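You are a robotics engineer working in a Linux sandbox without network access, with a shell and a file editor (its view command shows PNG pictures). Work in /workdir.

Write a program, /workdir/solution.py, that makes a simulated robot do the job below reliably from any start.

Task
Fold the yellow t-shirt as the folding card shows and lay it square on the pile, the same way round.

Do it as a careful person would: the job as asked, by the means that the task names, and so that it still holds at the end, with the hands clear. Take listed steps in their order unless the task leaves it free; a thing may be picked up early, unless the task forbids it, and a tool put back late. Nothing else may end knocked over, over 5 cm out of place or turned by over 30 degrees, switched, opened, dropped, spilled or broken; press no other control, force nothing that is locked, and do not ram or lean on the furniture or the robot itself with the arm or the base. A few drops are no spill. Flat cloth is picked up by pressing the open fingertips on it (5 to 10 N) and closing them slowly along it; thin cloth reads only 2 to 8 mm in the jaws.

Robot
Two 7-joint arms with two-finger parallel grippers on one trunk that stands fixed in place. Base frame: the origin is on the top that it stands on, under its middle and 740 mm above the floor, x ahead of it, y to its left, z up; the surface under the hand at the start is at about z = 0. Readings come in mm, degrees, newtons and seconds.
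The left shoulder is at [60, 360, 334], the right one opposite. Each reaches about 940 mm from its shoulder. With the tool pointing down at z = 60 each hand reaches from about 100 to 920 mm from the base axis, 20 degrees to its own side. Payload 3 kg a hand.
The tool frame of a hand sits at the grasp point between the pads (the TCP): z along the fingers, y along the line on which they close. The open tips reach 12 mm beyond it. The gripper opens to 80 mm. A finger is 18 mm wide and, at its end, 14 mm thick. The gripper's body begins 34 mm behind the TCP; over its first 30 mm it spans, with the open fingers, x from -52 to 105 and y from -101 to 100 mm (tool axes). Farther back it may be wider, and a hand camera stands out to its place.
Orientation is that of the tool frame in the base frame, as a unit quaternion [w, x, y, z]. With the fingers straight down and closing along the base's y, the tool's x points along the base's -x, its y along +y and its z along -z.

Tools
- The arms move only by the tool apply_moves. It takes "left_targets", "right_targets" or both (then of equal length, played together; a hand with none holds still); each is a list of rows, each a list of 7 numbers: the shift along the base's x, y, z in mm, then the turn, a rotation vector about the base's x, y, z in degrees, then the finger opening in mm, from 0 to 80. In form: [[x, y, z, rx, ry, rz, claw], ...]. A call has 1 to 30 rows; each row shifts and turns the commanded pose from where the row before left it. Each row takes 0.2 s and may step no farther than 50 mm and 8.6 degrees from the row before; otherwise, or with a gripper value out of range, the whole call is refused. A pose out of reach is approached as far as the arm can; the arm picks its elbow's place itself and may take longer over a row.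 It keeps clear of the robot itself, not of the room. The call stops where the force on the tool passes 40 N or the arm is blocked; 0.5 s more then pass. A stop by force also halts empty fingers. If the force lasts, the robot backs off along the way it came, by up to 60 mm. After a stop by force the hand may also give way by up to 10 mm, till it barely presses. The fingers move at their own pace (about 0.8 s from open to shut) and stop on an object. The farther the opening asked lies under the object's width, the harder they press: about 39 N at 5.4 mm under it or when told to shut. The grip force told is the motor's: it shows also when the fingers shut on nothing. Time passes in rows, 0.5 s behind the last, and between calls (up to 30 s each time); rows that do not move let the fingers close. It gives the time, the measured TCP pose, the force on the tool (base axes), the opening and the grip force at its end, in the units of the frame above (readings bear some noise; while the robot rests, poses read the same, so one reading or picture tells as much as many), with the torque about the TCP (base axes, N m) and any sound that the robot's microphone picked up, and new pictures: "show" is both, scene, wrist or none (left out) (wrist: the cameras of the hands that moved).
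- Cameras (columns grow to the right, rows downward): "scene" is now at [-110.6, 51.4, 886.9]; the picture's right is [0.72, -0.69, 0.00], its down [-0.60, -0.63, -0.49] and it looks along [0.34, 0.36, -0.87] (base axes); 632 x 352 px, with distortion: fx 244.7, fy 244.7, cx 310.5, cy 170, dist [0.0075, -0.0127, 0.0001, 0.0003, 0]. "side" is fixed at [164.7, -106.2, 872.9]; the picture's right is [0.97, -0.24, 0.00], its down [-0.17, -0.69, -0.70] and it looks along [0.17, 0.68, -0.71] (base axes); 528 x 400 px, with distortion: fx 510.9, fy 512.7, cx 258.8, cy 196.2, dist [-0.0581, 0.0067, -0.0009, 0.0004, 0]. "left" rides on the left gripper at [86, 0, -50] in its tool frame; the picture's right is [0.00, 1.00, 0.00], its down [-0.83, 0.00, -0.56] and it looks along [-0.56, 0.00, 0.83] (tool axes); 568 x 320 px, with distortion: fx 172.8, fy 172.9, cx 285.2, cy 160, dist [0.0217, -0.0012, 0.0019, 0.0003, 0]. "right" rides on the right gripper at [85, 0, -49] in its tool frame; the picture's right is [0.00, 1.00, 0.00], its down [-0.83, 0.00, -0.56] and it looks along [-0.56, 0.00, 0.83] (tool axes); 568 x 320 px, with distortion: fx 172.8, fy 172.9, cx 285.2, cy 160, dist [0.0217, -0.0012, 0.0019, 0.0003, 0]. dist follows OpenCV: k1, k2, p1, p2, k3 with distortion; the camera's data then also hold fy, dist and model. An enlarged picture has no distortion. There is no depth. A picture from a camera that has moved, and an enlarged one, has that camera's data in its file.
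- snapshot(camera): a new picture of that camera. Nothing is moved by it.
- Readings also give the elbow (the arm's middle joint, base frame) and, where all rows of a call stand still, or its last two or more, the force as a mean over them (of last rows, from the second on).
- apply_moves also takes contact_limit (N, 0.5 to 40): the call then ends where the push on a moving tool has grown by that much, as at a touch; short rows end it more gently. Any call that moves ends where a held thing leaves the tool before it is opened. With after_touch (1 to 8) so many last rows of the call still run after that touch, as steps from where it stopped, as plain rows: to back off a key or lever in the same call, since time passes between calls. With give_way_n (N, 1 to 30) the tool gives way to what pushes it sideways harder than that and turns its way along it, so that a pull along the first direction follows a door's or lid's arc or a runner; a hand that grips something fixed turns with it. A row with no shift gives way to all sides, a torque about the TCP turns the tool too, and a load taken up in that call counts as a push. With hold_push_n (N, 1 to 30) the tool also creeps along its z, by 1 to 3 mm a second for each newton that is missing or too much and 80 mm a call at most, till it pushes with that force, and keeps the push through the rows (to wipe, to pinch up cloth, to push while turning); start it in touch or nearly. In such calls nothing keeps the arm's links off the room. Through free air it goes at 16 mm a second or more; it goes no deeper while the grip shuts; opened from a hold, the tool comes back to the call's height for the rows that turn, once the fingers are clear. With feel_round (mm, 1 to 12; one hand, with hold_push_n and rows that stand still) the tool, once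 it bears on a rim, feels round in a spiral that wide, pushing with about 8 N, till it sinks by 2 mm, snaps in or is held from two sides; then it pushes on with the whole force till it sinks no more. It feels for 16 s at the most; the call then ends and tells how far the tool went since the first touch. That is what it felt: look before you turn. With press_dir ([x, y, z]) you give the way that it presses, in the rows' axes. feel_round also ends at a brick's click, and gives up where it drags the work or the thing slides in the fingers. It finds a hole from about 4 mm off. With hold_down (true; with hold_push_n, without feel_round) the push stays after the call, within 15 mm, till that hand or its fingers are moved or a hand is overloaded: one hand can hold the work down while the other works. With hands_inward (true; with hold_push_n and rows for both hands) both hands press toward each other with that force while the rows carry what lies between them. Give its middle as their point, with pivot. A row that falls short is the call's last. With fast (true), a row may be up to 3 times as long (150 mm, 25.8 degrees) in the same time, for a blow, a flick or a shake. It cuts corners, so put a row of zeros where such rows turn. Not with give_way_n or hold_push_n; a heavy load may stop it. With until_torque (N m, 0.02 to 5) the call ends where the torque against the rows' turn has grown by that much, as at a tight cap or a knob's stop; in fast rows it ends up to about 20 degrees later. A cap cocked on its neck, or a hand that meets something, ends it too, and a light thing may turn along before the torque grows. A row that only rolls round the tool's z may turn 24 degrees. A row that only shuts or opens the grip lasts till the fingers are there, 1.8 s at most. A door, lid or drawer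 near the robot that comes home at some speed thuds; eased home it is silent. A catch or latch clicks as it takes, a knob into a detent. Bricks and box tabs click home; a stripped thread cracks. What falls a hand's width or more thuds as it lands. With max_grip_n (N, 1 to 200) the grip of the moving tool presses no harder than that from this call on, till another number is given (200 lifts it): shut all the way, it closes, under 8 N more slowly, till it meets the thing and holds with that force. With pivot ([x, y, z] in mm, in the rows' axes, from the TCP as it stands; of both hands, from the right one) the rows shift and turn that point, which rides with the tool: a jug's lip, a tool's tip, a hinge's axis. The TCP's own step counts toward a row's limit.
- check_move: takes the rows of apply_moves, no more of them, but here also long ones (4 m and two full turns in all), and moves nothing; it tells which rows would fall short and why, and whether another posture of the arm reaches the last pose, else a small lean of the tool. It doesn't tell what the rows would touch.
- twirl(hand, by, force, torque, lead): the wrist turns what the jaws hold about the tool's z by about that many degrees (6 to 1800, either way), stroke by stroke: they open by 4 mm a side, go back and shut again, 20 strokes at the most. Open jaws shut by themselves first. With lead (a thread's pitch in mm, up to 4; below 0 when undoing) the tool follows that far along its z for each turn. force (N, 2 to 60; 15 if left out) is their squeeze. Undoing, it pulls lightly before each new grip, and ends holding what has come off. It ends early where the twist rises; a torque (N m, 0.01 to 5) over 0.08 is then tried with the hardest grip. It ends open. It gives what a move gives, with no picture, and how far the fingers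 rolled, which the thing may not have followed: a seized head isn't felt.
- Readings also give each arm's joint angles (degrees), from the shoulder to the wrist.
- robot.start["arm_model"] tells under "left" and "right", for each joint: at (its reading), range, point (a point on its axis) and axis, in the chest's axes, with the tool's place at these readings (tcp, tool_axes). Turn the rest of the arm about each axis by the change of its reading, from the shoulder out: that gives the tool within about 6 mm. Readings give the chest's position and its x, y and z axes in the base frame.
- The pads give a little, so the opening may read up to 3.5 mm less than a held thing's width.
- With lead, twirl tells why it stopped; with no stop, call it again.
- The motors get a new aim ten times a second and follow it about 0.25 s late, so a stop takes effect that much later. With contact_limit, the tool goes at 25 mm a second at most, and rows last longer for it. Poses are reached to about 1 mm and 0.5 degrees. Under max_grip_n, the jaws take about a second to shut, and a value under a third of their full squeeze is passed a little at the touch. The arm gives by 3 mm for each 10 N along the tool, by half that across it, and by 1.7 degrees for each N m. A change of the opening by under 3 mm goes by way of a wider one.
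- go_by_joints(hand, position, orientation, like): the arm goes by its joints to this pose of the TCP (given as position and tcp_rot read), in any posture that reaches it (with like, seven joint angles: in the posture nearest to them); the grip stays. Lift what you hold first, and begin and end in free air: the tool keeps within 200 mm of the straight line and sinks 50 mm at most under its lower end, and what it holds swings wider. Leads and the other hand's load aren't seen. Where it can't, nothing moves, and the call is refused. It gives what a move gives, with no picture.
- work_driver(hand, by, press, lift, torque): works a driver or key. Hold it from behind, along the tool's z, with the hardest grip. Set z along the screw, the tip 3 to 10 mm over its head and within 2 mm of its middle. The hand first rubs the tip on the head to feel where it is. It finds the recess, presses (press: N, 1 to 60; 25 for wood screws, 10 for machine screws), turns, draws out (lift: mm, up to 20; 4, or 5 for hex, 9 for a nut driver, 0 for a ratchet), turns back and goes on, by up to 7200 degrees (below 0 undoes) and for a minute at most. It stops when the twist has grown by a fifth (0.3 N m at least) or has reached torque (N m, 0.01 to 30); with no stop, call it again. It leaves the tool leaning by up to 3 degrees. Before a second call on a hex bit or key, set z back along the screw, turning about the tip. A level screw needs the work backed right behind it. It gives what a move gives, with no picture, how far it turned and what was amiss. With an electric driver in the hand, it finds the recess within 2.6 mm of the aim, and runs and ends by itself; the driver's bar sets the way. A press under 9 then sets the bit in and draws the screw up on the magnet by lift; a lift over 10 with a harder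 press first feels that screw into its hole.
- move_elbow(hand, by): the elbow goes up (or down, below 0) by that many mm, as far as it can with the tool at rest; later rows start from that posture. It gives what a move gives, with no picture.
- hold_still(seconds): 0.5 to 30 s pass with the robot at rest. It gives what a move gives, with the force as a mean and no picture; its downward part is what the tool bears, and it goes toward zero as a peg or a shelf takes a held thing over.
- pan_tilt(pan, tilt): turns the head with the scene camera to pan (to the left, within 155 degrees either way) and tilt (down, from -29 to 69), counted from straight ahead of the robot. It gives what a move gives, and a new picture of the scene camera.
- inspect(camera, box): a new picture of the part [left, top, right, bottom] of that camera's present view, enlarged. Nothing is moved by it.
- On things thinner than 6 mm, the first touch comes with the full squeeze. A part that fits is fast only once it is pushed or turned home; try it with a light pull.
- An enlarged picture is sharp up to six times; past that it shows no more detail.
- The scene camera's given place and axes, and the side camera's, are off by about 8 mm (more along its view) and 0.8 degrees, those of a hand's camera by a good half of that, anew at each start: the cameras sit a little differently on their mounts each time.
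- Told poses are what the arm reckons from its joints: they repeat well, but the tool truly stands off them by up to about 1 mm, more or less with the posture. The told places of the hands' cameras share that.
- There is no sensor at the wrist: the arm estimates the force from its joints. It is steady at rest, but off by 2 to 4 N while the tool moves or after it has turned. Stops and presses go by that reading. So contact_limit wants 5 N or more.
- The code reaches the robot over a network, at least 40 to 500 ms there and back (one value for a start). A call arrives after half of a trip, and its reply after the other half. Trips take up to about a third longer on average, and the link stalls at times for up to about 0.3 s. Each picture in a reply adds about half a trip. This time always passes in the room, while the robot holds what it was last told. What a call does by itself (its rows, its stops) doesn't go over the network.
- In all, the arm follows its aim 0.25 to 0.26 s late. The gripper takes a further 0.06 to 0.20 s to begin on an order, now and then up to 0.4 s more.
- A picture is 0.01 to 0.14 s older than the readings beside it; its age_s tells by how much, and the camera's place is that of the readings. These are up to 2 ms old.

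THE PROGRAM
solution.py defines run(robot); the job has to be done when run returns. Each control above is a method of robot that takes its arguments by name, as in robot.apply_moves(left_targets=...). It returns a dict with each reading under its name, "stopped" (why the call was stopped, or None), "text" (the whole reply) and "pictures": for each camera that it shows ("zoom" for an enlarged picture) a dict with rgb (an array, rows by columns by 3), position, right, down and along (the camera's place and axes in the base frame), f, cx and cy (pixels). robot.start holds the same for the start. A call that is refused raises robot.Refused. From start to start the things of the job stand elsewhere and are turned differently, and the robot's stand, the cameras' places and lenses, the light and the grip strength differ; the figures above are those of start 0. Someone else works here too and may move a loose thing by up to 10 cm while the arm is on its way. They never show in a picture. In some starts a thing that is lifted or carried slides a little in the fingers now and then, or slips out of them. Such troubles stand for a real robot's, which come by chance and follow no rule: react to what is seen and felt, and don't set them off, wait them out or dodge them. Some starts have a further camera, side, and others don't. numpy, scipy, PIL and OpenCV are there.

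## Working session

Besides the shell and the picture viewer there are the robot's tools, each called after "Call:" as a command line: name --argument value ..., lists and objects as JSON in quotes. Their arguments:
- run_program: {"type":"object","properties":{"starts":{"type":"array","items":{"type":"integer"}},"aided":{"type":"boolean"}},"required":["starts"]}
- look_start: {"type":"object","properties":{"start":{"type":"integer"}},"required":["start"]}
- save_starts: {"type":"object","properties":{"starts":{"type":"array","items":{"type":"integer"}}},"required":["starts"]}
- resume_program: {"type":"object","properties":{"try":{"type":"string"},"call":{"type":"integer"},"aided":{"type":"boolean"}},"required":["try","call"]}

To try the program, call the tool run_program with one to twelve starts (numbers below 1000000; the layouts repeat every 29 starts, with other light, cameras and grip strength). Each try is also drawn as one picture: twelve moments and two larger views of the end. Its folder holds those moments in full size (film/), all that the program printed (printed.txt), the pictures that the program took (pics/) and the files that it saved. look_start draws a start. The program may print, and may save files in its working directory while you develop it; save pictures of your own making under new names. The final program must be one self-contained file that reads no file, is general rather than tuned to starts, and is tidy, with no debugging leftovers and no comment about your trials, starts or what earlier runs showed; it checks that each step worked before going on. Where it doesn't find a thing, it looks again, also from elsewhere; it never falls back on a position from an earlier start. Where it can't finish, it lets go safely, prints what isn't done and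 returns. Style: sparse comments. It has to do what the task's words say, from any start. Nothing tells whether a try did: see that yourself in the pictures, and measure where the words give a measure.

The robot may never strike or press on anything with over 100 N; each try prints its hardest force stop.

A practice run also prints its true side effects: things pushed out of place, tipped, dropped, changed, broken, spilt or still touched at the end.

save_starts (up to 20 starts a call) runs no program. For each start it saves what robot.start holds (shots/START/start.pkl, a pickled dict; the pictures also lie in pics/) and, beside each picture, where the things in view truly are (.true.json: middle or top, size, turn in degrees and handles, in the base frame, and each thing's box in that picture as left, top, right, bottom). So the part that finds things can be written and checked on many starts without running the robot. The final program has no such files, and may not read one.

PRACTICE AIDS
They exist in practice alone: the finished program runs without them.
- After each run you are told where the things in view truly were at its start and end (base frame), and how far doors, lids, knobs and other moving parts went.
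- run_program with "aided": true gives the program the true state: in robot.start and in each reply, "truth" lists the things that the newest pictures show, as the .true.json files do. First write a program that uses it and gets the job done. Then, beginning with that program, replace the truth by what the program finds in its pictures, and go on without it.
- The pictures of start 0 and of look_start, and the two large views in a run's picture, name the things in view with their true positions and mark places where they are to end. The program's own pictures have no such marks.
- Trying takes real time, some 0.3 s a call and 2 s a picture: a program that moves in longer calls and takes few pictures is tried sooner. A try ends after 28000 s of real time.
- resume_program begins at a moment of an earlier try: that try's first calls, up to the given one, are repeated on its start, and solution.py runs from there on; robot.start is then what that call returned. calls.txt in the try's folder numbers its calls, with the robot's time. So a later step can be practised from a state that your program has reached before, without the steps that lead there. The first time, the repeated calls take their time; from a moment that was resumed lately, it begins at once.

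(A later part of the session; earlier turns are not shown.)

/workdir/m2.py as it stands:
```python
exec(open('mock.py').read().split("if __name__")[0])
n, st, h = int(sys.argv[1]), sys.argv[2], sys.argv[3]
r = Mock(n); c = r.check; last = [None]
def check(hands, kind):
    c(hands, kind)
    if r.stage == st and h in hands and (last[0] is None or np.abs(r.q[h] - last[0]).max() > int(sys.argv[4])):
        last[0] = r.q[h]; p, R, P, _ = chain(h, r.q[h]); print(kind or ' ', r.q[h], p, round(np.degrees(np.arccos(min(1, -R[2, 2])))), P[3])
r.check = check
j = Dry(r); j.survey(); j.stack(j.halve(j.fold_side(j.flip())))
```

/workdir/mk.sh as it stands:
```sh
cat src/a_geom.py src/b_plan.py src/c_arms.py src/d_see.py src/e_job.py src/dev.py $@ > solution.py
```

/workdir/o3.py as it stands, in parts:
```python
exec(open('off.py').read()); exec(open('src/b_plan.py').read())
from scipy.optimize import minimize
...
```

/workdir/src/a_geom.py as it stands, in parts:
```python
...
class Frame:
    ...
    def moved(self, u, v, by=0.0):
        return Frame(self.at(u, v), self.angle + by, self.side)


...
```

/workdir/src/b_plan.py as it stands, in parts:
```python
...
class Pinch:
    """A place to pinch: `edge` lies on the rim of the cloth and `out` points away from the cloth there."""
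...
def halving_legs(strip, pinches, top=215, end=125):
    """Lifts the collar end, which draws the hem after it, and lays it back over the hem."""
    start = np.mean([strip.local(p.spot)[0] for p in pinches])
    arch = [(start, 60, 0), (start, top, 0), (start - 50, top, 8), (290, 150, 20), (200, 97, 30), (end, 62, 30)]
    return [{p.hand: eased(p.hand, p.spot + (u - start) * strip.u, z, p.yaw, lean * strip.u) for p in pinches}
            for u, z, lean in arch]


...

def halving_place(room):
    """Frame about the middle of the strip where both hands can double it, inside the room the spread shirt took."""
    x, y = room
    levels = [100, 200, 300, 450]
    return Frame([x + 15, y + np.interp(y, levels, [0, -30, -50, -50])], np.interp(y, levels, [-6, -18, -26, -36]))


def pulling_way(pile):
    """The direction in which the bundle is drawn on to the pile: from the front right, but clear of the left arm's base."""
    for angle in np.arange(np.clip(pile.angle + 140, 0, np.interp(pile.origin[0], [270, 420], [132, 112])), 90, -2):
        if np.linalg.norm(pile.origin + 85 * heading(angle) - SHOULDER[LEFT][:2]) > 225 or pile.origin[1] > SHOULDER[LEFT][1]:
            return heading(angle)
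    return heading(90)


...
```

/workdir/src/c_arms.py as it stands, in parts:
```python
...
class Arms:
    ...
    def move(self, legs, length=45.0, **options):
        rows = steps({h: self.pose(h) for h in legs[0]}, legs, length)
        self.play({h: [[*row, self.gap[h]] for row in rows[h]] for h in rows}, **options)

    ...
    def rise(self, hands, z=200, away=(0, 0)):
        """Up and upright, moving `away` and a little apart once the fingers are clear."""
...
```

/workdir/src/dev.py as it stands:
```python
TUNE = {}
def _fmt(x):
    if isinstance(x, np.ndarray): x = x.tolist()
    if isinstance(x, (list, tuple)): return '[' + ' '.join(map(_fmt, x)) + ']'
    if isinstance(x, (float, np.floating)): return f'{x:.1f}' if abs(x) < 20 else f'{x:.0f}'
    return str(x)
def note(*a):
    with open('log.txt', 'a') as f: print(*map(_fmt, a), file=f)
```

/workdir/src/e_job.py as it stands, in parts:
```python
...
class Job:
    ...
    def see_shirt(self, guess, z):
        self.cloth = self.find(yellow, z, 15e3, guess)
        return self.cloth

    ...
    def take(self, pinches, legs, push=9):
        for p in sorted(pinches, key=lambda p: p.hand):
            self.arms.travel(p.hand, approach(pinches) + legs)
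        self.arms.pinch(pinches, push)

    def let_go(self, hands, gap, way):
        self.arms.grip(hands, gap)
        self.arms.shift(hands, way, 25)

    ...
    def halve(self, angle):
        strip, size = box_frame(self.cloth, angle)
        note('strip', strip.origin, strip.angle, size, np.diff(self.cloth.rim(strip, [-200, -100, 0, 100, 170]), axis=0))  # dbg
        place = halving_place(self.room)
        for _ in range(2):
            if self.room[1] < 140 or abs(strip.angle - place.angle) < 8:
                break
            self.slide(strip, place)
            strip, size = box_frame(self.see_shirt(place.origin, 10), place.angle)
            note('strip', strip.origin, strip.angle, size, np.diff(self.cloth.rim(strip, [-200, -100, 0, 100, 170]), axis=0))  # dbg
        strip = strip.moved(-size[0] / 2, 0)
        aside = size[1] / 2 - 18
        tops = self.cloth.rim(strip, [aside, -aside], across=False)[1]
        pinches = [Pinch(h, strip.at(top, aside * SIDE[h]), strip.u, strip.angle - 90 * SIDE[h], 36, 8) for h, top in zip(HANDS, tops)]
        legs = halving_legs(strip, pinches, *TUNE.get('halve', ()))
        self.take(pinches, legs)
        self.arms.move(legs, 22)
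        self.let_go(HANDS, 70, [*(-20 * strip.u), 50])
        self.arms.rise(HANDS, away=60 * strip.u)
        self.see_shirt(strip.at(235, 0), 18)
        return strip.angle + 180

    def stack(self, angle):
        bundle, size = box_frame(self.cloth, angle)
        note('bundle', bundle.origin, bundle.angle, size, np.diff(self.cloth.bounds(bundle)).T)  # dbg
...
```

```bash
cd /workdir && python - <<'EOF'
s=open('src/b_plan.py').read()
a=s.index('def halving_place'); b=s.index('def pulling_way')
s=s[:a]+s[b:]
open('src/b_plan.py','w').write(s)
s=open('src/e_job.py').read()
a=s.index('        place = halving_place'); b=s.index('        self.see_shirt(strip.at(235')
s=s[:a]+'''        strip = strip.moved(-size[0] / 2, 0)
        if abs(strip.angle) < 35 and not TUNE.get('one'):
            aside = size[1] / 2 - 18
            tops = self.cloth.rim(strip, [aside, -aside], across=False)[1]
            pinches = [Pinch(h, strip.at(top, aside * SIDE[h]), strip.u, strip.angle - 90 * SIDE[h], 36, 8) for h, top in zip(HANDS, tops)]
        else:
            top, = self.cloth.rim(strip, [0], across=False)[1]
            pinches = [Pinch(LEFT, strip.at(top, 0), strip.u, strip.angle - 90, TUNE.get('one', 50), 8)]
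        hands, legs = [p.hand for p in pinches], halving_legs(strip, pinches, *TUNE.get('halve', ()))
        self.take(pinches, legs)
        self.arms.move(legs, 22)
        self.let_go(hands, 70, [*(-20 * strip.u), 50])
        self.arms.rise(hands, away=60 * strip.u)
'''+s[b:]
open('src/e_job.py','w').write(s)
EOF
(python mock.py 3 17 26 2 8 10 12 15 16 24 4 25 > /tmp/a 2>&1 & python mock.py 6 14 19 20 27 28 1 9 21 0 7 > /tmp/b 2>&1; wait); cat /tmp/a /tmp/b | sed 's/lpile=[89]//'
```

```text
3 [   0. -100.] a 96 {} flip lwallJ=-17 lwall=-6 rcard=6 | side lwallJ=3 | stack lwallJ=-31  lwall=-31
17 [   0. -100.] a 90 {} survey lwallJ=4 | flip lwallJ=-17 lwall=-6 | side lwallJ=3 | stack lwallJ=-38  lwall=-38
26 [   0. -100.] a 90 {} flip lwallJ=-17 lwall=-6 rcard=9 | side lwallJ=3 | stack lwallJ=-48  lwall=-48
2 [0. 0.] a 140 {'flipr': 14} side armsJ=14 | halve lcard=3 | stack  lwall=2
8 [0. 0.] a 100 {'flipr': 14} side armsJ=14 | stack  | stackS clothcard=0
10 [0. 0.] a 133 {'flipr': 14} side armsJ=14 | stack 
12 [0. 0.] a 135 {'flipr': 14} side armsJ=14 | stack  lwall=-0
15 [0. 0.] a 96 {'flipr': 14} side armsJ=14 | stack 
16 [0. 0.] a 105 {'flipr': 14} side armsJ=14 | stack 
24 [0. 0.] a 126 {'flipr': 14} side armsJ=14 | stack 
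4 [  0. 100.] a 103 {} halve arms=9 | stack 
25 [  0. 100.] a 140 {} halve arms=9 | stack 
6 [  0. 200.] a 130 {} halve ljoint=-0 | stack 
14 [  0. 200.] a 127 {} halve lcard=-5 ljoint=-0 | stack ljointJ=5  ljoint=5
19 [  0. 200.] a 132 {'stackl': 7} halve ljoint=-0 | stack ljointJ=-51  ljoint=-51
20 [  0. 200.] a 138 {} halve ljoint=-0 | stack 
27 [  0. 200.] a 137 {} flip rfan=13 | halve lfrontJ=12 lfront=12 | stack 
28 [  0. 200.] a 140 {'stackl': 11} halve ljoint=-0 | stack 
1 [  0. 300.] a 106 {'halver': 14} flip arms=7 | halve rfrontJ=-6 arms=-32 | stack 
9 [  0. 300.] a 120 {'halver': 14} flip arms=7 | halve rfrontJ=-6 arms=-32 | stack ljointJ=-75  ljoint=-75
21 [  0. 300.] a 140 {'halver': 14, 'stackl': 9} flip arms=7 | halve rfrontJ=-6 arms=-32 | stack 
0 [  0. 450.] a 132 {} stack 
7 [-50. 450.] a 132 {} flip rbase=11 | side rleaf=-2 | stack  | stackS clothcard=-7
```

```bash
cd /workdir && python m2.py 26 flip left 20 | head -16; echo; python m2.py 26 stack left 12 | tail -12; echo;  python m2.py 9 stack left 18 | tail -11; echo; python m2.py 21 halve left 20;  python m2.py 21 halve right 20 | head -14
```

```text
J [ 16. -33.   0. 138.   7.  99.  16.] [328. 255. 400.] 25 [-38. 389. 644.]
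J [ 22. -32.   3. 143.   8.  88.  -9.] [325. 208. 358.] 21 [-31. 393. 646.]
J [ 28. -31.   5. 149.   8.  77. -34.] [312. 166. 318.] 16 [-25. 397. 647.]
J [ 34. -30.   8. 154.   9.  67. -59.] [290. 130. 280.] 12 [-20. 400. 648.]
J [ 40. -29.  11. 160.  10.  56. -84.] [262. 101. 245.] 7 [-14. 402. 649.]
J [  46.  -28.   14.  165.   11.   45. -109.] [229.  82. 214.] 2 [ -9. 404. 650.]
  [  47.  -11.   19.  167.    9.   24. -118.] [212.  55. 133.] 0 [ 53. 329. 659.]
  [  45.    8.   17.  162.  -13.   10. -101.] [212.  35.  65.] 0 [131. 257. 636.]
  [  35.  -11.   31.  160.    8.   34. -117.] [221.  31. 156.] 4 [ 42. 320. 658.]
  [  35.  -19.   30.  148.    6.   58. -117.] [229.  13. 250.] 10 [  8. 346. 656.]
  [  34.  -25.   28.  139.    1.   82. -120.] [237.  53. 336.] 21 [-16. 365. 652.]
  [  32.   -3.   35.  127.   -7.   78. -108.] [251. -33. 282.] 24 [ 79. 292. 653.]
  [ 36.  18.  35. 117. -16.  67. -97.] [ 256. -124.  202.] 18 [161. 227. 615.]
  [ 46.  41.  30.  99. -26.  59. -89.] [ 262. -235.  106.] 11 [212. 145. 528.]
  [ 45.  43.  27. 106. -30.  39. -82.] [ 261. -242.   52.] 0 [223. 142. 515.]
  [ 30.  20.  38. 125. -19.  41. -91.] [ 273. -157.  160.] 0 [182. 231. 608.]

  [ 42.  18.  12. 164.  16.  -5.  37.] [272.  88.  22.] 4 [178. 231. 610.]
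  [ 57.   9.  -2. 164.  13.   5.  42.] [272.  87.  54.] 1 [135. 250. 632.]
  [ 62.  -2. -14. 167.  -0.  18.  49.] [273. 115.  90.] 3 [110. 307. 653.]
  [ 58. -12. -16. 169.  -6.  31.  48.] [274. 152. 120.] 8 [ 85. 362. 660.]
  [ 54. -20. -18. 169.  -9.  44.  45.] [274. 191. 145.] 14 [ 61. 403. 658.]
  [ 49. -13. -28. 170.  -9.  46.  30.] [274. 266. 110.] 24 [ 89. 386. 658.]
  [ 48.  -3. -35. 170.  -3.  39.  16.] [274. 306.  72.] 26 [129. 355. 653.]
  [ 44. -15. -35. 170. -12.  49.  23.] [274. 306. 112.] 26 [ 81. 405. 657.]
  [ 43. -27. -27. 166. -19.  40.  32.] [374. 246. 200.] 0 [ 28. 442. 648.]
J [ 36. -29. -20. 158. -12.  56.  28.] [383. 262. 247.] 7 [ 10. 432. 649.]
J [ 29. -30. -12. 150.  -5.  72.  24.] [375. 265. 301.] 13 [ -7. 418. 648.]
J [ 22. -31.  -5. 142.   3.  88.  20.] [352. 257. 359.] 20 [-23. 401. 647.]

  [-25.   2.  -1. 169.  15.  16. -22.] [323. 495.  65.] 8 [143. 400. 647.]
  [-43.  16.  22. 168.  36.  -3. -39.] [323. 495.  22.] 4 [197. 446. 618.]
  [-21.   9.   5. 169.  31.   4. -29.] [328. 473.  38.] 4 [186. 402. 632.]
  [ -3.  -0. -21. 170.  -0.  18.  -6.] [324. 478.  70.] 8 [134. 394. 650.]
  [-16. -18. -29. 170. -14.  39. -12.] [271. 539. 130.] 12 [ 23. 391. 657.]
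  [-26. -13. -45. 170. -21.  27. -33.] [187. 632. 110.] 6 [ 23. 407. 655.]
  [-19.   3. -48. 170.  15.   9. -64.] [161. 661.  72.] 0 [108. 441. 647.]
  [-16.  -6. -62. 170. -23.  14. -38.] [161. 661.  92.] 0 [ 43. 431. 652.]
  [-21. -24. -47. 169. -32.  34. -21.] [214. 629. 147.] 3 [-33. 389. 646.]
J [-23. -33. -30. 162. -26.  53. -16.] [260. 625. 233.] 6 [-59. 355. 638.]
J [-31. -29. -13. 146. -20.  75. -27.] [274. 639. 327.] 17 [-20. 335. 650.]

J [  8.   1.   0. 104.   4.  99.   8.] [527. 277. 400.] 25 [148. 347. 648.]
J [ -9.  11.  16. 106.  -8.  87. -13.] [575. 321. 310.] 24 [198. 358. 630.]
J [-26.  20.  33. 108. -19.  76. -35.] [612. 353. 235.] 21 [236. 397. 607.]
J [-44.  30.  49. 109. -30.  64. -57.] [646. 368. 195.] 11 [250. 455. 582.]
  [-41.  51.  45. 108. -52.  44. -60.] [673. 335.  41.] 0 [312. 500. 488.]
  [-61.  28.  67. 121. -35.  50. -68.] [635. 337. 215.] 3 [212. 480. 597.]
  [-76.  18.  75. 140. -37.  27. -66.] [577. 341. 189.] 13 [165. 455. 628.]
  [-54.  11.  44. 151. -67.   1. -40.] [522. 345. 139.] 22 [174. 421. 634.]
  [-43.  11.  30. 147. -97.  -2. -11.] [504. 347. 129.] 24 [183. 418. 631.]
  [ -47.   13.   36.  145. -127.   -0.   20.] [486. 348. 118.] 26 [187. 425. 628.]
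  [ -64.   15.   54.  149. -153.    8.   45.] [450. 350.  97.] 30 [178. 446. 626.]
  [ -29.   12.   13.  153. -114.   -4.    4.] [413. 353.  79.] 15 [193. 412. 628.]
  [-25.   7.  13. 168. -49.  -2. -58.] [392. 355.  70.] 8 [175. 395. 638.]
  [-51.   7.  43. 169. -26.   7. -76.] [375. 356.  62.] 2 [166. 401. 640.]
  [ -72.   -1.   76.  171.   15.    9. -105.] [369. 355.  76.] 2 [141. 350. 650.]
  [ -59.  -14.   72.  170.   48.   20. -127.] [362. 357.  95.] 2 [101. 276. 647.]
  [ -56.  -31.   60.  163.   42.   43. -127.] [401. 381. 173.] 1 [ 46. 213. 625.]
J [ -44.  -27.   47.  150.   33.   57. -102.] [456. 322. 254.] 8 [ 35. 252. 641.]
J [-33. -20.  37. 139.  27.  66. -78.] [479. 280. 306.] 14 [ 46. 293. 653.]
J [-21. -14.  26. 129.  20.  76. -53.] [496. 262. 348.] 17 [ 70. 325. 659.]
J [ -9.  -7.  16. 118.  13.  85. -29.] [512. 261. 376.] 20 [103. 344. 657.]
J [  3.  -0.   5. 107.   7.  95.  -4.] [529. 269. 393.] 23 [140. 349. 651.]
J [-12. -39.   0. 144.  -0.  74. -12.] [ 400. -430.  400.] 0 [ -70. -333.  632.]
J [  2. -13.   0. 119.   0.  74. -21.] [ 550. -339.  426.] 0 [  71. -360.  660.]
J [ 17.  13.   0.  93.   0.  74. -30.] [ 666. -180.  386.] 0 [ 206. -317.  623.]
J [ 31.  39.   0.  68.   0.  73. -40.] [699.  19. 288.] 0 [ 286. -226.  527.]
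  [ 41.  60.   0.  54.  -0.  61. -45.] [663. 168. 132.] 4 [ 298. -152.  419.]
  [ 51.  42.  -4.  77.  -7.  54. -34.] [579. 193. 202.] 10 [ 235. -151.  513.]
  [ 67.  38. -14.  99. -23.  33. -11.] [494. 199. 129.] 24 [ 180. -129.  532.]
  [ 84.  40. -22. 109. -33.  27.  11.] [384. 207.  71.] 30 [ 119. -103.  527.]
  [ 67.  30.  -4. 110.  -8.  37. -16.] [358. 201. 118.] 8 [ 156. -150.  565.]
J [ 45.  12.  -0. 114.   0.  54. -26.] [482.  55. 261.] 0 [ 163. -258.  627.]
J [ 20. -11.  -0. 128.   0.  63. -20.] [ 522. -196.  352.] 0 [  81. -353.  660.]
J [ -5. -33.  -0. 141.   0.  72. -13.] [ 434. -395.  396.] 0 [ -43. -350.  644.]
```

```bash
cd /workdir && ls && cat mk.sh && wc -l src/*.py && cat src/a_geom.py src/b_plan.py
```

```text
dv.py
e1.py
e10.py
e11.py
e12.py
e13.py
e14.py
e15.py
e16.py
e17.py
e18.py
e2.py
e3.py
e4.py
e5.py
e6.py
e7.py
e8.py
e9.py
ids.py
k1.py
k2.py
kin.py
l2.sh
lay.py
lg.sh
lib0.py
lib1.py
lib2.py
lib3.py
lib4.py
lib5.py
m2.py
mk.sh
mkids.py
mock.py
o1.py
o2.py
o3.py
off.py
pics
runs
sh.py
shots
solution.py
src
st.py
start0
summ.py
t1.py
vv.py
vz.py
cat src/a_geom.py src/b_plan.py src/c_arms.py src/d_see.py src/e_job.py src/dev.py $@ > solution.py
  140 src/a_geom.py
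  118 src/b_plan.py
   95 src/c_arms.py
   91 src/d_see.py
    8 src/dev.py
  154 src/e_job.py
  606 total
"""Fold the yellow t-shirt as on the card and lay it on the pile. Units: mm, degrees, newtons."""
import cv2
import numpy as np
from scipy.spatial.transform import Rotation

LEFT, RIGHT = HANDS = ('left', 'right')
SIDE = {LEFT: 1, RIGHT: -1}
SHOULDER = {h: np.array([60.0, 360.0 * SIDE[h], 334.0]) for h in HANDS}


class Trouble(Exception):
    """A step did not work."""


# ---------------------------------------------------------------- geometry

def heading(angle):
    return np.array([np.cos(np.radians(angle)), np.sin(np.radians(angle))])


def bearing(v):
    return np.degrees(np.arctan2(v[1], v[0]))


def unit(v):
    return v / np.linalg.norm(v)


def nearest(angle, near, period):
    return angle + period * np.round((near - angle) / period)


def turn(vector):
    return Rotation.from_rotvec(vector, degrees=True).as_matrix()


class Frame:
    """Axes on the table: u from the hem to the collar, v to its left (side 1) or right (side -1)."""

    def __init__(self, origin, angle, side=1):
        self.origin, self.angle, self.side = np.array(origin, float), angle, side
        self.u, self.v = heading(angle), side * heading(angle + 90)

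    def at(self, u, v):
        return self.origin + u * self.u + v * self.v

    def local(self, points):
        return (points - self.origin) @ self.u, (points - self.origin) @ self.v

    def moved(self, u, v, by=0.0):
        return Frame(self.at(u, v), self.angle + by, self.side)


def pose(xy, z, yaw, lean=(0, 0)):
    """Tool pose with the fingers down; they point towards `lean` by as many degrees as it is long."""
    return np.array([xy[0], xy[1], z], float), turn([lean[1], -lean[0], 0]) @ turn([0, 0, yaw]) @ np.diag([-1.0, 1, -1])


def yaw_of(axes):
    return bearing(axes[:, 1]) - 90


def eased(hand, xy, z, yaw, lean=(0, 0), about=None):
    """The same, leaning just enough to keep the wrist at a comfortable distance from the shoulder."""
    out = unit(xy - SHOULDER[hand][:2])
    way = out if about is None else heading(nearest(bearing(about) + 90, bearing(out), 180))
    lean = np.array(lean, float)
    for _ in range(25):
        place, axes = pose(xy, z, yaw, lean)
        reach = place - 207 * axes[:, 2] - SHOULDER[hand]
        wrist = np.linalg.norm(reach + 88 * unit(np.cross(np.cross([0, 0, 1], reach), axes[:, 2])))
        if 232 <= wrist <= 708:
            break
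        lean += 2 * way * np.sign(wrist - 470)
    return place, axes


def steps(start, legs, length, angle=8.0):
    """Cuts the legs ({hand: pose}) into rows that the hands play together."""
    rows, now = {h: [] for h in start}, dict(start)
    for leg in legs:
        moves = {h: np.r_[leg[h][0] - now[h][0],
                          Rotation.from_matrix(leg[h][1] @ now[h][1].T).as_rotvec(degrees=True)] for h in rows}
        n = max(int(np.ceil(max(np.linalg.norm(m[:3]) / length, np.linalg.norm(m[3:]) / angle, 1))) for m in moves.values())
        for h in rows:
            rows[h] += [moves[h] / n] * n
        now = leg
    return rows


# ---------------------------------------------------------------- arm model

LINKS = np.array([[0, 0, 0], [0, 0, 0], [0, 0, 316], [82.5, 0, 0], [-82.5, 0, 384], [0, 0, 0], [-88, 0, 107]])
LOWEST, HIGHEST = np.array([[-164, -99, -164, 6, -164, -33, -209], [164, 99, 164, 174, 164, 179, 119]])


def chain(hand, joints):
    """Tool place, tool axes, joint places and joint axes."""
    place, axes, points, hinges = SHOULDER[hand], np.eye(3), [], []
    for i, angle in enumerate(np.radians(joints)):
        place = place + axes @ LINKS[i]
        sign = 1 if i % 2 else -SIDE[hand]
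        c, s = np.cos(angle), sign * np.sin(angle)
        points.append(place)
        hinges.append(axes[:, 1] if i % 2 else sign * axes[:, 2])
        axes = axes @ ([[c, 0, s], [0, 1, 0], [-s, 0, c]] if i % 2 else [[c, -s, 0], [s, c, 0], [0, 0, 1]])
    return place + 100 * axes[:, 2], axes, np.array(points), np.array(hinges)


def follow(hand, joints, goal, rounds=2, free=np.ones(7)):
    """The least change of the joints that reaches the goal, which is how the arm itself moves."""
    for _ in range(rounds):
        place, axes, points, hinges = chain(hand, joints)
        error = np.r_[(goal[0] - place) / 300, Rotation.from_matrix(goal[1] @ axes.T).as_rotvec()]
        jacobian = np.vstack([np.cross(hinges, place - points).T / 300, hinges.T]) * free
        change = jacobian.T @ np.linalg.solve(jacobian @ jacobian.T + 1e-3 * np.eye(6), error)
        joints = joints + np.degrees(change) / max(1, 2 * np.abs(change).max())
    return joints


def posture(hand, goal, swing=0.0):
    """Joints for a pose, with the third joint at `swing`."""
    azimuth = bearing(goal[0] - SHOULDER[hand])
    roll = nearest((yaw_of(goal[1]) - azimuth) * SIDE[hand], -45, 360)
    guess = np.array([-azimuth * SIDE[hand] - swing, 0, swing, 120, 0, 60, roll])
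    return follow(hand, guess, goal, 14, np.array([1, 1, 0, 1, 1, 1, 1]))


def best_swing(hand, legs, widest):
    """The swing that keeps the elbow off the trunk and inside `widest`, and the joints off their ends."""
    def cost(swing):
        goal, joints, worst = legs[0][hand], posture(hand, legs[0][hand], swing), 0.0
        for row in [np.zeros(6)] + steps(legs[0], legs[1:], 60, 20)[hand]:
            goal = goal[0] + row[:3], turn(row[3:]) @ goal[1]
            joints = follow(hand, joints, goal)
            elbow = chain(hand, joints)[2][3]
            worst = max(worst, elbow[1] - widest, 200 - np.linalg.norm(elbow[:2] - [-100, 0]),
                        12 * (3 - min((joints - LOWEST).min(), (HIGHEST - joints).min())))
        return worst + abs(swing) / 5
    return min(range(-60, 61, 15), key=cost)


# ---------------------------------------------------------------- plans

class Pinch:
    """A place to pinch: `edge` lies on the rim of the cloth and `out` points away from the cloth there."""

    def __init__(self, hand, edge, out, yaw, depth=34, spare=4, height=17, lean=0):
        self.hand, self.edge, self.out, self.depth, self.height = hand, edge, out, depth, height
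        self.gap, self.lean, self.yaw = depth + spare, -lean * out, nearest(bearing(out) - 90, yaw, 180)

    @property
    def spot(self):
        return self.edge - self.depth * self.out

    def above(self, z, aside):
        xy = self.spot + self.out * self.gap / 2 + [0, aside * SIDE[self.hand]]
        return eased(self.hand, xy, z, self.yaw, self.lean)

    def down(self, inward=0.0):
        xy = self.spot + self.out * self.gap / 2 * (1 - inward)
        return eased(self.hand, xy, self.height, self.yaw, self.lean, about=self.out)


def approach(pinches):
    legs = [{p.hand: p.above(z, aside) for p in pinches} for z, aside in ((200, 40 * (len(pinches) - 1)), (65, 0))]
    return legs + [{p.hand: p.down(inward) for p in pinches} for inward in (0, 1)]


def flip_legs(shirt, lane, hem, sleeve):
    """Lifts one side of the shirt, lays the shirt down on its other face along `lane` and tucks that side back in."""
    (u0, u1), (v0, v1) = shirt.local(np.array([hem.spot, sleeve.spot]))
    span, rise = np.hypot(u1 - u0, v1 - v0) - 1, v1 - v0
    short = 214 - v1

    def leg(frame, places, lean=0):
        return {p.hand: eased(p.hand, frame.at(u, v), z, p.yaw + frame.angle - shirt.angle, lean * frame.v)
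                for p, (u, v, z) in zip((hem, sleeve), places)}

    def hanging(share, v, z, lean, tilt):
        frame = Frame(shirt.at(200, 0) * (1 - share) + lane.at(200, 0) * share,
                      shirt.angle + share * (lane.angle - shirt.angle), shirt.side).moved(-200, 0)
        drop = rise * (1 - tilt)
        return leg(frame, [(u1 - np.sqrt(span ** 2 - drop ** 2), v, z - drop), (u1, v, z)], lean)

    def tucking(va, za, vb, zb):
        length = min(u1 - u0, np.sqrt(span ** 2 - (va - vb) ** 2 - (za - zb) ** 2))
        return leg(lane.moved(u1, -105, 5 * lane.side), [(u0 - u1, va, za), (u0 - u1 + length, vb, zb)])

    return [hanging(.1, 160, 115, 0, .35), hanging(.45, 135, 260, 10, .7), hanging(.85, 195, 375, 25, .7),
            hanging(1, 270, 425, 30, .55), hanging(1, 220, 410, 30, .4), hanging(1, 80, 335 - short, 23, .4),
            hanging(1, -105, 175 - short, 11, .4), tucking(0, 57, 0, 165 - short),
            tucking(35, 50, 60 - short / 2, 105 - short / 2), tucking(81, 26, 131 - short, 32)]


def fold_legs(pinches, goals, heights, leans):
    """Carries each pinch in a low arch to its goal, with the fingers trailing."""
    legs = []
    for s in (.1, .25, .4, .5, .6, .75, .88, 1):
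        legs.append({})
        for p, goal, height, lean in zip(pinches, goals, heights, leans):
            way = goal - p.spot
            z = 18 + (height - 18) * s + .7 * np.linalg.norm(way) * min(s, 1 - s)
            legs[-1][p.hand] = eased(p.hand, p.spot + s * way, z, p.yaw, -unit(way) * lean * np.clip((s - .15) / .6, 0, 1))
    return legs


def halving_legs(strip, pinches, top=215, end=125):
    """Lifts the collar end, which draws the hem after it, and lays it back over the hem."""
    start = np.mean([strip.local(p.spot)[0] for p in pinches])
    arch = [(start, 60, 0), (start, top, 0), (start - 50, top, 8), (290, 150, 20), (200, 97, 30), (end, 62, 30)]
    return [{p.hand: eased(p.hand, p.spot + (u - start) * strip.u, z, p.yaw, lean * strip.u) for p in pinches}
            for u, z, lean in arch]


def flipping_lane(shirt):
    """Where the shirt is turned over: about where it lies, but within the reach of both arms."""
    x, y = shirt.at(230, 0)
    if y > 370:
        return Frame([x - 18, y + 10], 87, shirt.side).moved(-225, 0)
    if shirt.side > 0:
        return Frame([x + 28, y - 20], 3, shirt.side).moved(-225, 0)
    levels = [0, 100, 200, 300]
    middle = [x + np.interp(y, levels, [28, 28, 35, 46]), y + np.interp(y, levels, [10, -10, -20, -45])]
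    return Frame(middle, 2, shirt.side).moved(-225, 0)


def pulling_way(pile):
    """The direction in which the bundle is drawn on to the pile: from the front right, but clear of the left arm's base."""
    for angle in np.arange(np.clip(pile.angle + 140, 0, np.interp(pile.origin[0], [270, 420], [132, 112])), 90, -2):
        if np.linalg.norm(pile.origin + 85 * heading(angle) - SHOULDER[LEFT][:2]) > 225 or pile.origin[1] > SHOULDER[LEFT][1]:
            return heading(angle)
    return heading(90)


def rim_along(frame, size, way):
    """Distance from the middle of a box to its rim in that direction."""
    return np.min(size / 2 / np.maximum(np.abs([way @ frame.u, way @ frame.v]), 1e-6))


def leading_pinch(bundle, size, angle):
    """Pinch through all layers at the rim that leads, `angle` from the collar's direction."""
    way = heading(bundle.angle + angle)
    corner = np.clip((angle - 115) / 25, 0, 1)
    out = heading(bundle.angle + 90 + corner * (angle - 90))
    depth = 40 + 10 * corner
    spot = bundle.origin + way * (rim_along(bundle, size, way) - depth / (way @ out))
    return Pinch(LEFT, spot + depth * out, out, bundle.angle, depth, spare=8, height=22, lean=4)


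def drawing_legs(bundle, pile, size, pinch, extra=10):
    """Draws the bundle over the edge of the pile, with its leading part lifted."""
    goal = pile.at(*bundle.local(pinch.spot))
    way = unit(goal - pile.origin)
    goal, yaw = goal + extra * way, pinch.yaw + nearest(pile.angle - bundle.angle, 0, 360)
    rim = pile.origin - way * rim_along(pile, size, way)
    stations = [(pinch.spot + 10 * way, 70), (rim + 10 * way, 130), (goal - 115 * way, 145), (goal - 40 * way, 110), (goal, 72)]
    return [{LEFT: eased(LEFT, xy, z, yaw if i else pinch.yaw)} for i, (xy, z) in enumerate(stations)]
```

```bash
cd /workdir && cat src/c_arms.py src/d_see.py
```

```text
# ---------------------------------------------------------------- moving

class Arms:
    def __init__(self, robot):
        self.robot, self.now = robot, robot.start
        self.gap = dict.fromkeys(HANDS, 80.0)
        self.widest = 405.0

    def pose(self, hand):
        return np.array(self.now[hand + '_position'], float), Rotation.from_quat(np.roll(self.now[hand + '_tcp_rot'], -1)).as_matrix()

    def holds(self, hand):
        return self.now[hand + '_finger_gap'] > 1.3

    def play(self, rows, **options):
        for first in range(0, len(next(iter(rows.values()))), 30):
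            targets = {h + '_targets': [[float(x) for x in row] for row in r[first:first + 30]] for h, r in rows.items()}
            self.now = self.robot.apply_moves(**targets, **options)
            if self.now['stopped'] or 'short by' in self.now['text']:
                note('!!', [l[:230] for l in self.now['text'].split('\n') if 'short' in l or 'stopped' in l], *[(self.now[h + '_position'], self.now[h + '_joint angles']) for h in rows])  # dbg
                raise Trouble(self.now['stopped'] or 'a pose is out of reach')

    def move(self, legs, length=45.0, **options):
        rows = steps({h: self.pose(h) for h in legs[0]}, legs, length)
        self.play({h: [[*row, self.gap[h]] for row in rows[h]] for h in rows}, **options)

    def grip(self, hands, gap, rows=2, **options):
        self.gap.update(dict.fromkeys(hands, gap))
        self.play({h: [[0] * 6 + [gap]] * rows for h in hands}, **options)

    def shift(self, hands, by, length=45.0):
        self.move([{h: (self.pose(h)[0] + by, self.pose(h)[1]) for h in hands}], length)

    def rise(self, hands, z=200, away=(0, 0)):
        """Up and upright, moving `away` and a little apart once the fingers are clear."""
        legs = [{}, {}]
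        for h in hands:
            place, axes = self.pose(h)
            if place[2] < z - 10:
                aside = np.add(away, [0, 35 * SIDE[h] * (len(hands) - 1)])
                for leg, share, height in zip(legs, (.3, 1), (max(place[2], .6 * z), z)):
                    leg[h] = eased(h, place[:2] + share * aside, height, yaw_of(axes))
        if legs[0]:
            self.move(legs)

    def travel(self, hand, legs):
        """Goes to the first of the legs, in a posture that suits them all."""
        goal = legs[0][hand]
        swing = best_swing(hand, [{hand: leg[hand]} for leg in legs], self.widest)
        try:
            self.now = self.robot.go_by_joints(hand=hand, position=goal[0].tolist(), like=posture(hand, goal, swing).tolist(),
                                               orientation=np.roll(Rotation.from_matrix(goal[1]).as_quat(), 1).tolist())
        except self.robot.Refused as e:
            note('!! refused', hand, e, goal[0], self.now[hand + '_joint angles'])  # dbg
            self.move([{hand: goal}])
        if self.now['stopped']:
            note('!! travel', hand, self.now['stopped'], goal[0], self.now[hand + '_joint angles'])  # dbg
            raise Trouble(self.now['stopped'])

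    def park_right(self):
        place = pose([400, -430], 400, 0)
        if np.linalg.norm(self.pose(RIGHT)[0] - place[0]) > 30:
            self.travel(RIGHT, [{RIGHT: place}])

    def look(self, xy):
        """A picture from straight above the place."""
        self.rise(HANDS)
        self.park_right()
        if self.gap[LEFT] < 60:
            self.grip([LEFT], 80)
        self.travel(LEFT, [{LEFT: eased(LEFT, np.array([np.clip(xy[0] + 57, 300, 540), xy[1]]), 400, 0, (-25, 0))}])
        height, width = self.robot.start['pictures'][LEFT]['rgb'].shape[:2]
        box = [int(share * size) for share, size in zip((.27, .08, .73, .78), (width, height) * 2)]
        return self.robot.inspect(camera=LEFT, box=box)['pictures']['zoom']

    def pinch(self, pinches, push=9):
        """Presses the open fingertips on the cloth and shuts them along it, the inner one staying where it is."""
        hands = [p.hand for p in pinches]
        for _ in range(3):
            self.gap.update({p.hand: p.gap for p in pinches})
            self.move(approach(pinches)[1:3])
            self.play({p.hand: [[0] * 6 + [p.gap]] * 4 for p in pinches}, hold_push_n=push)
            z0 = [self.now[h + '_position'][2] for h in hands]  # dbg
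            self.gap.update(dict.fromkeys(hands, 0))
            self.play({p.hand: [[*(-p.out * p.gap / 6), 0, 0, 0, 0, p.gap * left / 3] for left in (2, 1, 0)] + [[0] * 7] * 2
                       for p in pinches}, hold_push_n=push)
            note(' shut', z0, [self.now[h + '_finger_gap'] for h in hands])  # dbg
            if all(self.holds(h) for h in hands):
                return
            self.play({p.hand: [[*(p.out * p.gap / 4), 0, 0, 0, 0, p.gap * part] for part in (.5, 1)] for p in pinches})
            for p in pinches:
                p.depth, p.gap = p.depth + 2, p.gap + 6
        raise Trouble('the fingers get no hold of the cloth')


# ---------------------------------------------------------------- seeing

def yellow(rgb):
    r, g, b = np.moveaxis(rgb.astype(float), -1, 0)
    return (r > 1.7 * b + 10) & (g > .55 * r) & (g > 1.45 * b) & (r > 40)


def red(rgb):
    r, g, b = np.moveaxis(rgb.astype(float), -1, 0)
    return (r > 1.7 * g + 5) & (r > 1.3 * b) & (g < 1.45 * b + 5) & (r > 35)


def patch(picture, colour, z, cell=1.5):
    """The largest patch of that colour, seen on a level plane at height z, as a grid of points."""
    xs, ys = np.meshgrid(np.arange(60, 860, cell), np.arange(-600, 1050, cell), indexing='ij')
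    rays = np.stack([xs, ys, np.full_like(xs, z)], -1) - picture['position']
    depth = np.maximum(rays @ np.asarray(picture['along']), 1e-3)
    columns, rows = [np.clip(picture[c] + picture['f'] * (rays @ np.asarray(picture[a])) / depth, -9, 9999).astype(np.float32)
                     for c, a in (('cx', 'right'), ('cy', 'down'))]
    mask = colour(cv2.remap(np.ascontiguousarray(picture['rgb']), columns, rows, cv2.INTER_LINEAR)).astype(np.uint8)
    mask = cv2.morphologyEx(cv2.morphologyEx(mask, cv2.MORPH_OPEN, np.ones((3, 3))), cv2.MORPH_CLOSE, np.ones((3, 3)))
    contours = cv2.findContours(mask, cv2.RETR_EXTERNAL, cv2.CHAIN_APPROX_NONE)[0]
    mask[:] = 0
    if contours:
        cv2.drawContours(mask, [max(contours, key=cv2.contourArea)], -1, 1, -1)
    return Patch(np.stack([xs[mask > 0], ys[mask > 0]], 1), cell)


class Patch:
    def __init__(self, points, cell):
        self.points, self.area = points, len(points) * cell ** 2

    @property
    def middle(self):
        return self.points.mean(0)

    def rim(self, frame, places, across=True):
        """Lowest and highest v at each u of `places`, or lowest and highest u at each v."""
        along, other = frame.local(self.points)[::1 if across else -1]
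        bands = [other[np.abs(along - place) < 5] for place in places]
        if min(map(len, bands)) == 0:
            raise Trouble('the shirt has not the shape that it should have')
        return np.array([np.percentile(band, [.3, 99.7]) for band in bands]).T

    def bounds(self, frame):
        return np.percentile(frame.local(self.points), [.2, 99.8], axis=1).T

    def squared(self, angle, side=1, spread=20):
        """A frame about its middle, turned from `angle` so that the box around the patch is smallest."""
        frames = [Frame(self.middle, angle + by, side) for by in np.arange(-spread, spread + 1)]
        sample = Patch(self.points[::7], 1)
        return min(frames, key=lambda f: np.prod(np.diff(np.percentile(f.local(sample.points), [1.5, 98.5], axis=1), axis=0)))

    def aligned(self, frame, first, last, weights):
        """The frame turned along the side edges (weighted low v, high v), between two shares of the length."""
        for _ in range(2):
            places = np.interp(np.linspace(first, last, 14), [0, 1], self.bounds(frame)[0])
            line = np.dot(weights, self.rim(frame, places))
            slope = np.median([(line[j] - line[i]) / (places[j] - places[i]) for i in range(14) for j in range(i + 4, 14)])
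            frame = frame.moved(0, 0, frame.side * np.degrees(np.arctan(slope)))
        return frame


def spread_frame(cloth):
    """Frame of the spread shirt, from the middle of its hem; v points to the side that the arms can lift best."""
    def hem_length(frame):
        u = frame.local(cloth.points)[0]
        return np.sum(u < np.percentile(u, .05) + 10)
    frame = max((Frame(cloth.middle, angle, 1 if cloth.middle[1] < -50 else -1) for angle in range(-40, 41, 2)), key=hem_length)
    frame = cloth.aligned(frame, .06, .45, (.5, .5))
    start = cloth.bounds(frame)[0, 0]
    return frame.moved(start, cloth.rim(frame, start + np.arange(30, 200, 20)).mean())


def box_frame(cloth, angle):
    """Frame about the middle of a folded shirt, and its length and width."""
    frame = cloth.aligned(cloth.squared(angle), .12, .8, (.5, .5))
    (start, end), _ = cloth.bounds(frame)
    low, high = np.median(cloth.rim(frame, np.linspace(start + 25, end - 45, 9)), axis=1)
    return frame.moved((start + end) / 2, (low + high) / 2), np.array([end - start, high - low])


def pile_frame(pile):
    """Frame of the top shirt of the pile, with u towards the end where the shoulders slope away from the collar."""
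    def filled(frame):
        u = frame.local(pile.points)[0]
        return np.sum(u > u.max() - 20)
    square = pile.squared(0, spread=45)
    return box_frame(pile, min((square.moved(0, 0, by) for by in (0, 90, 180, -90)), key=filled).angle)
```

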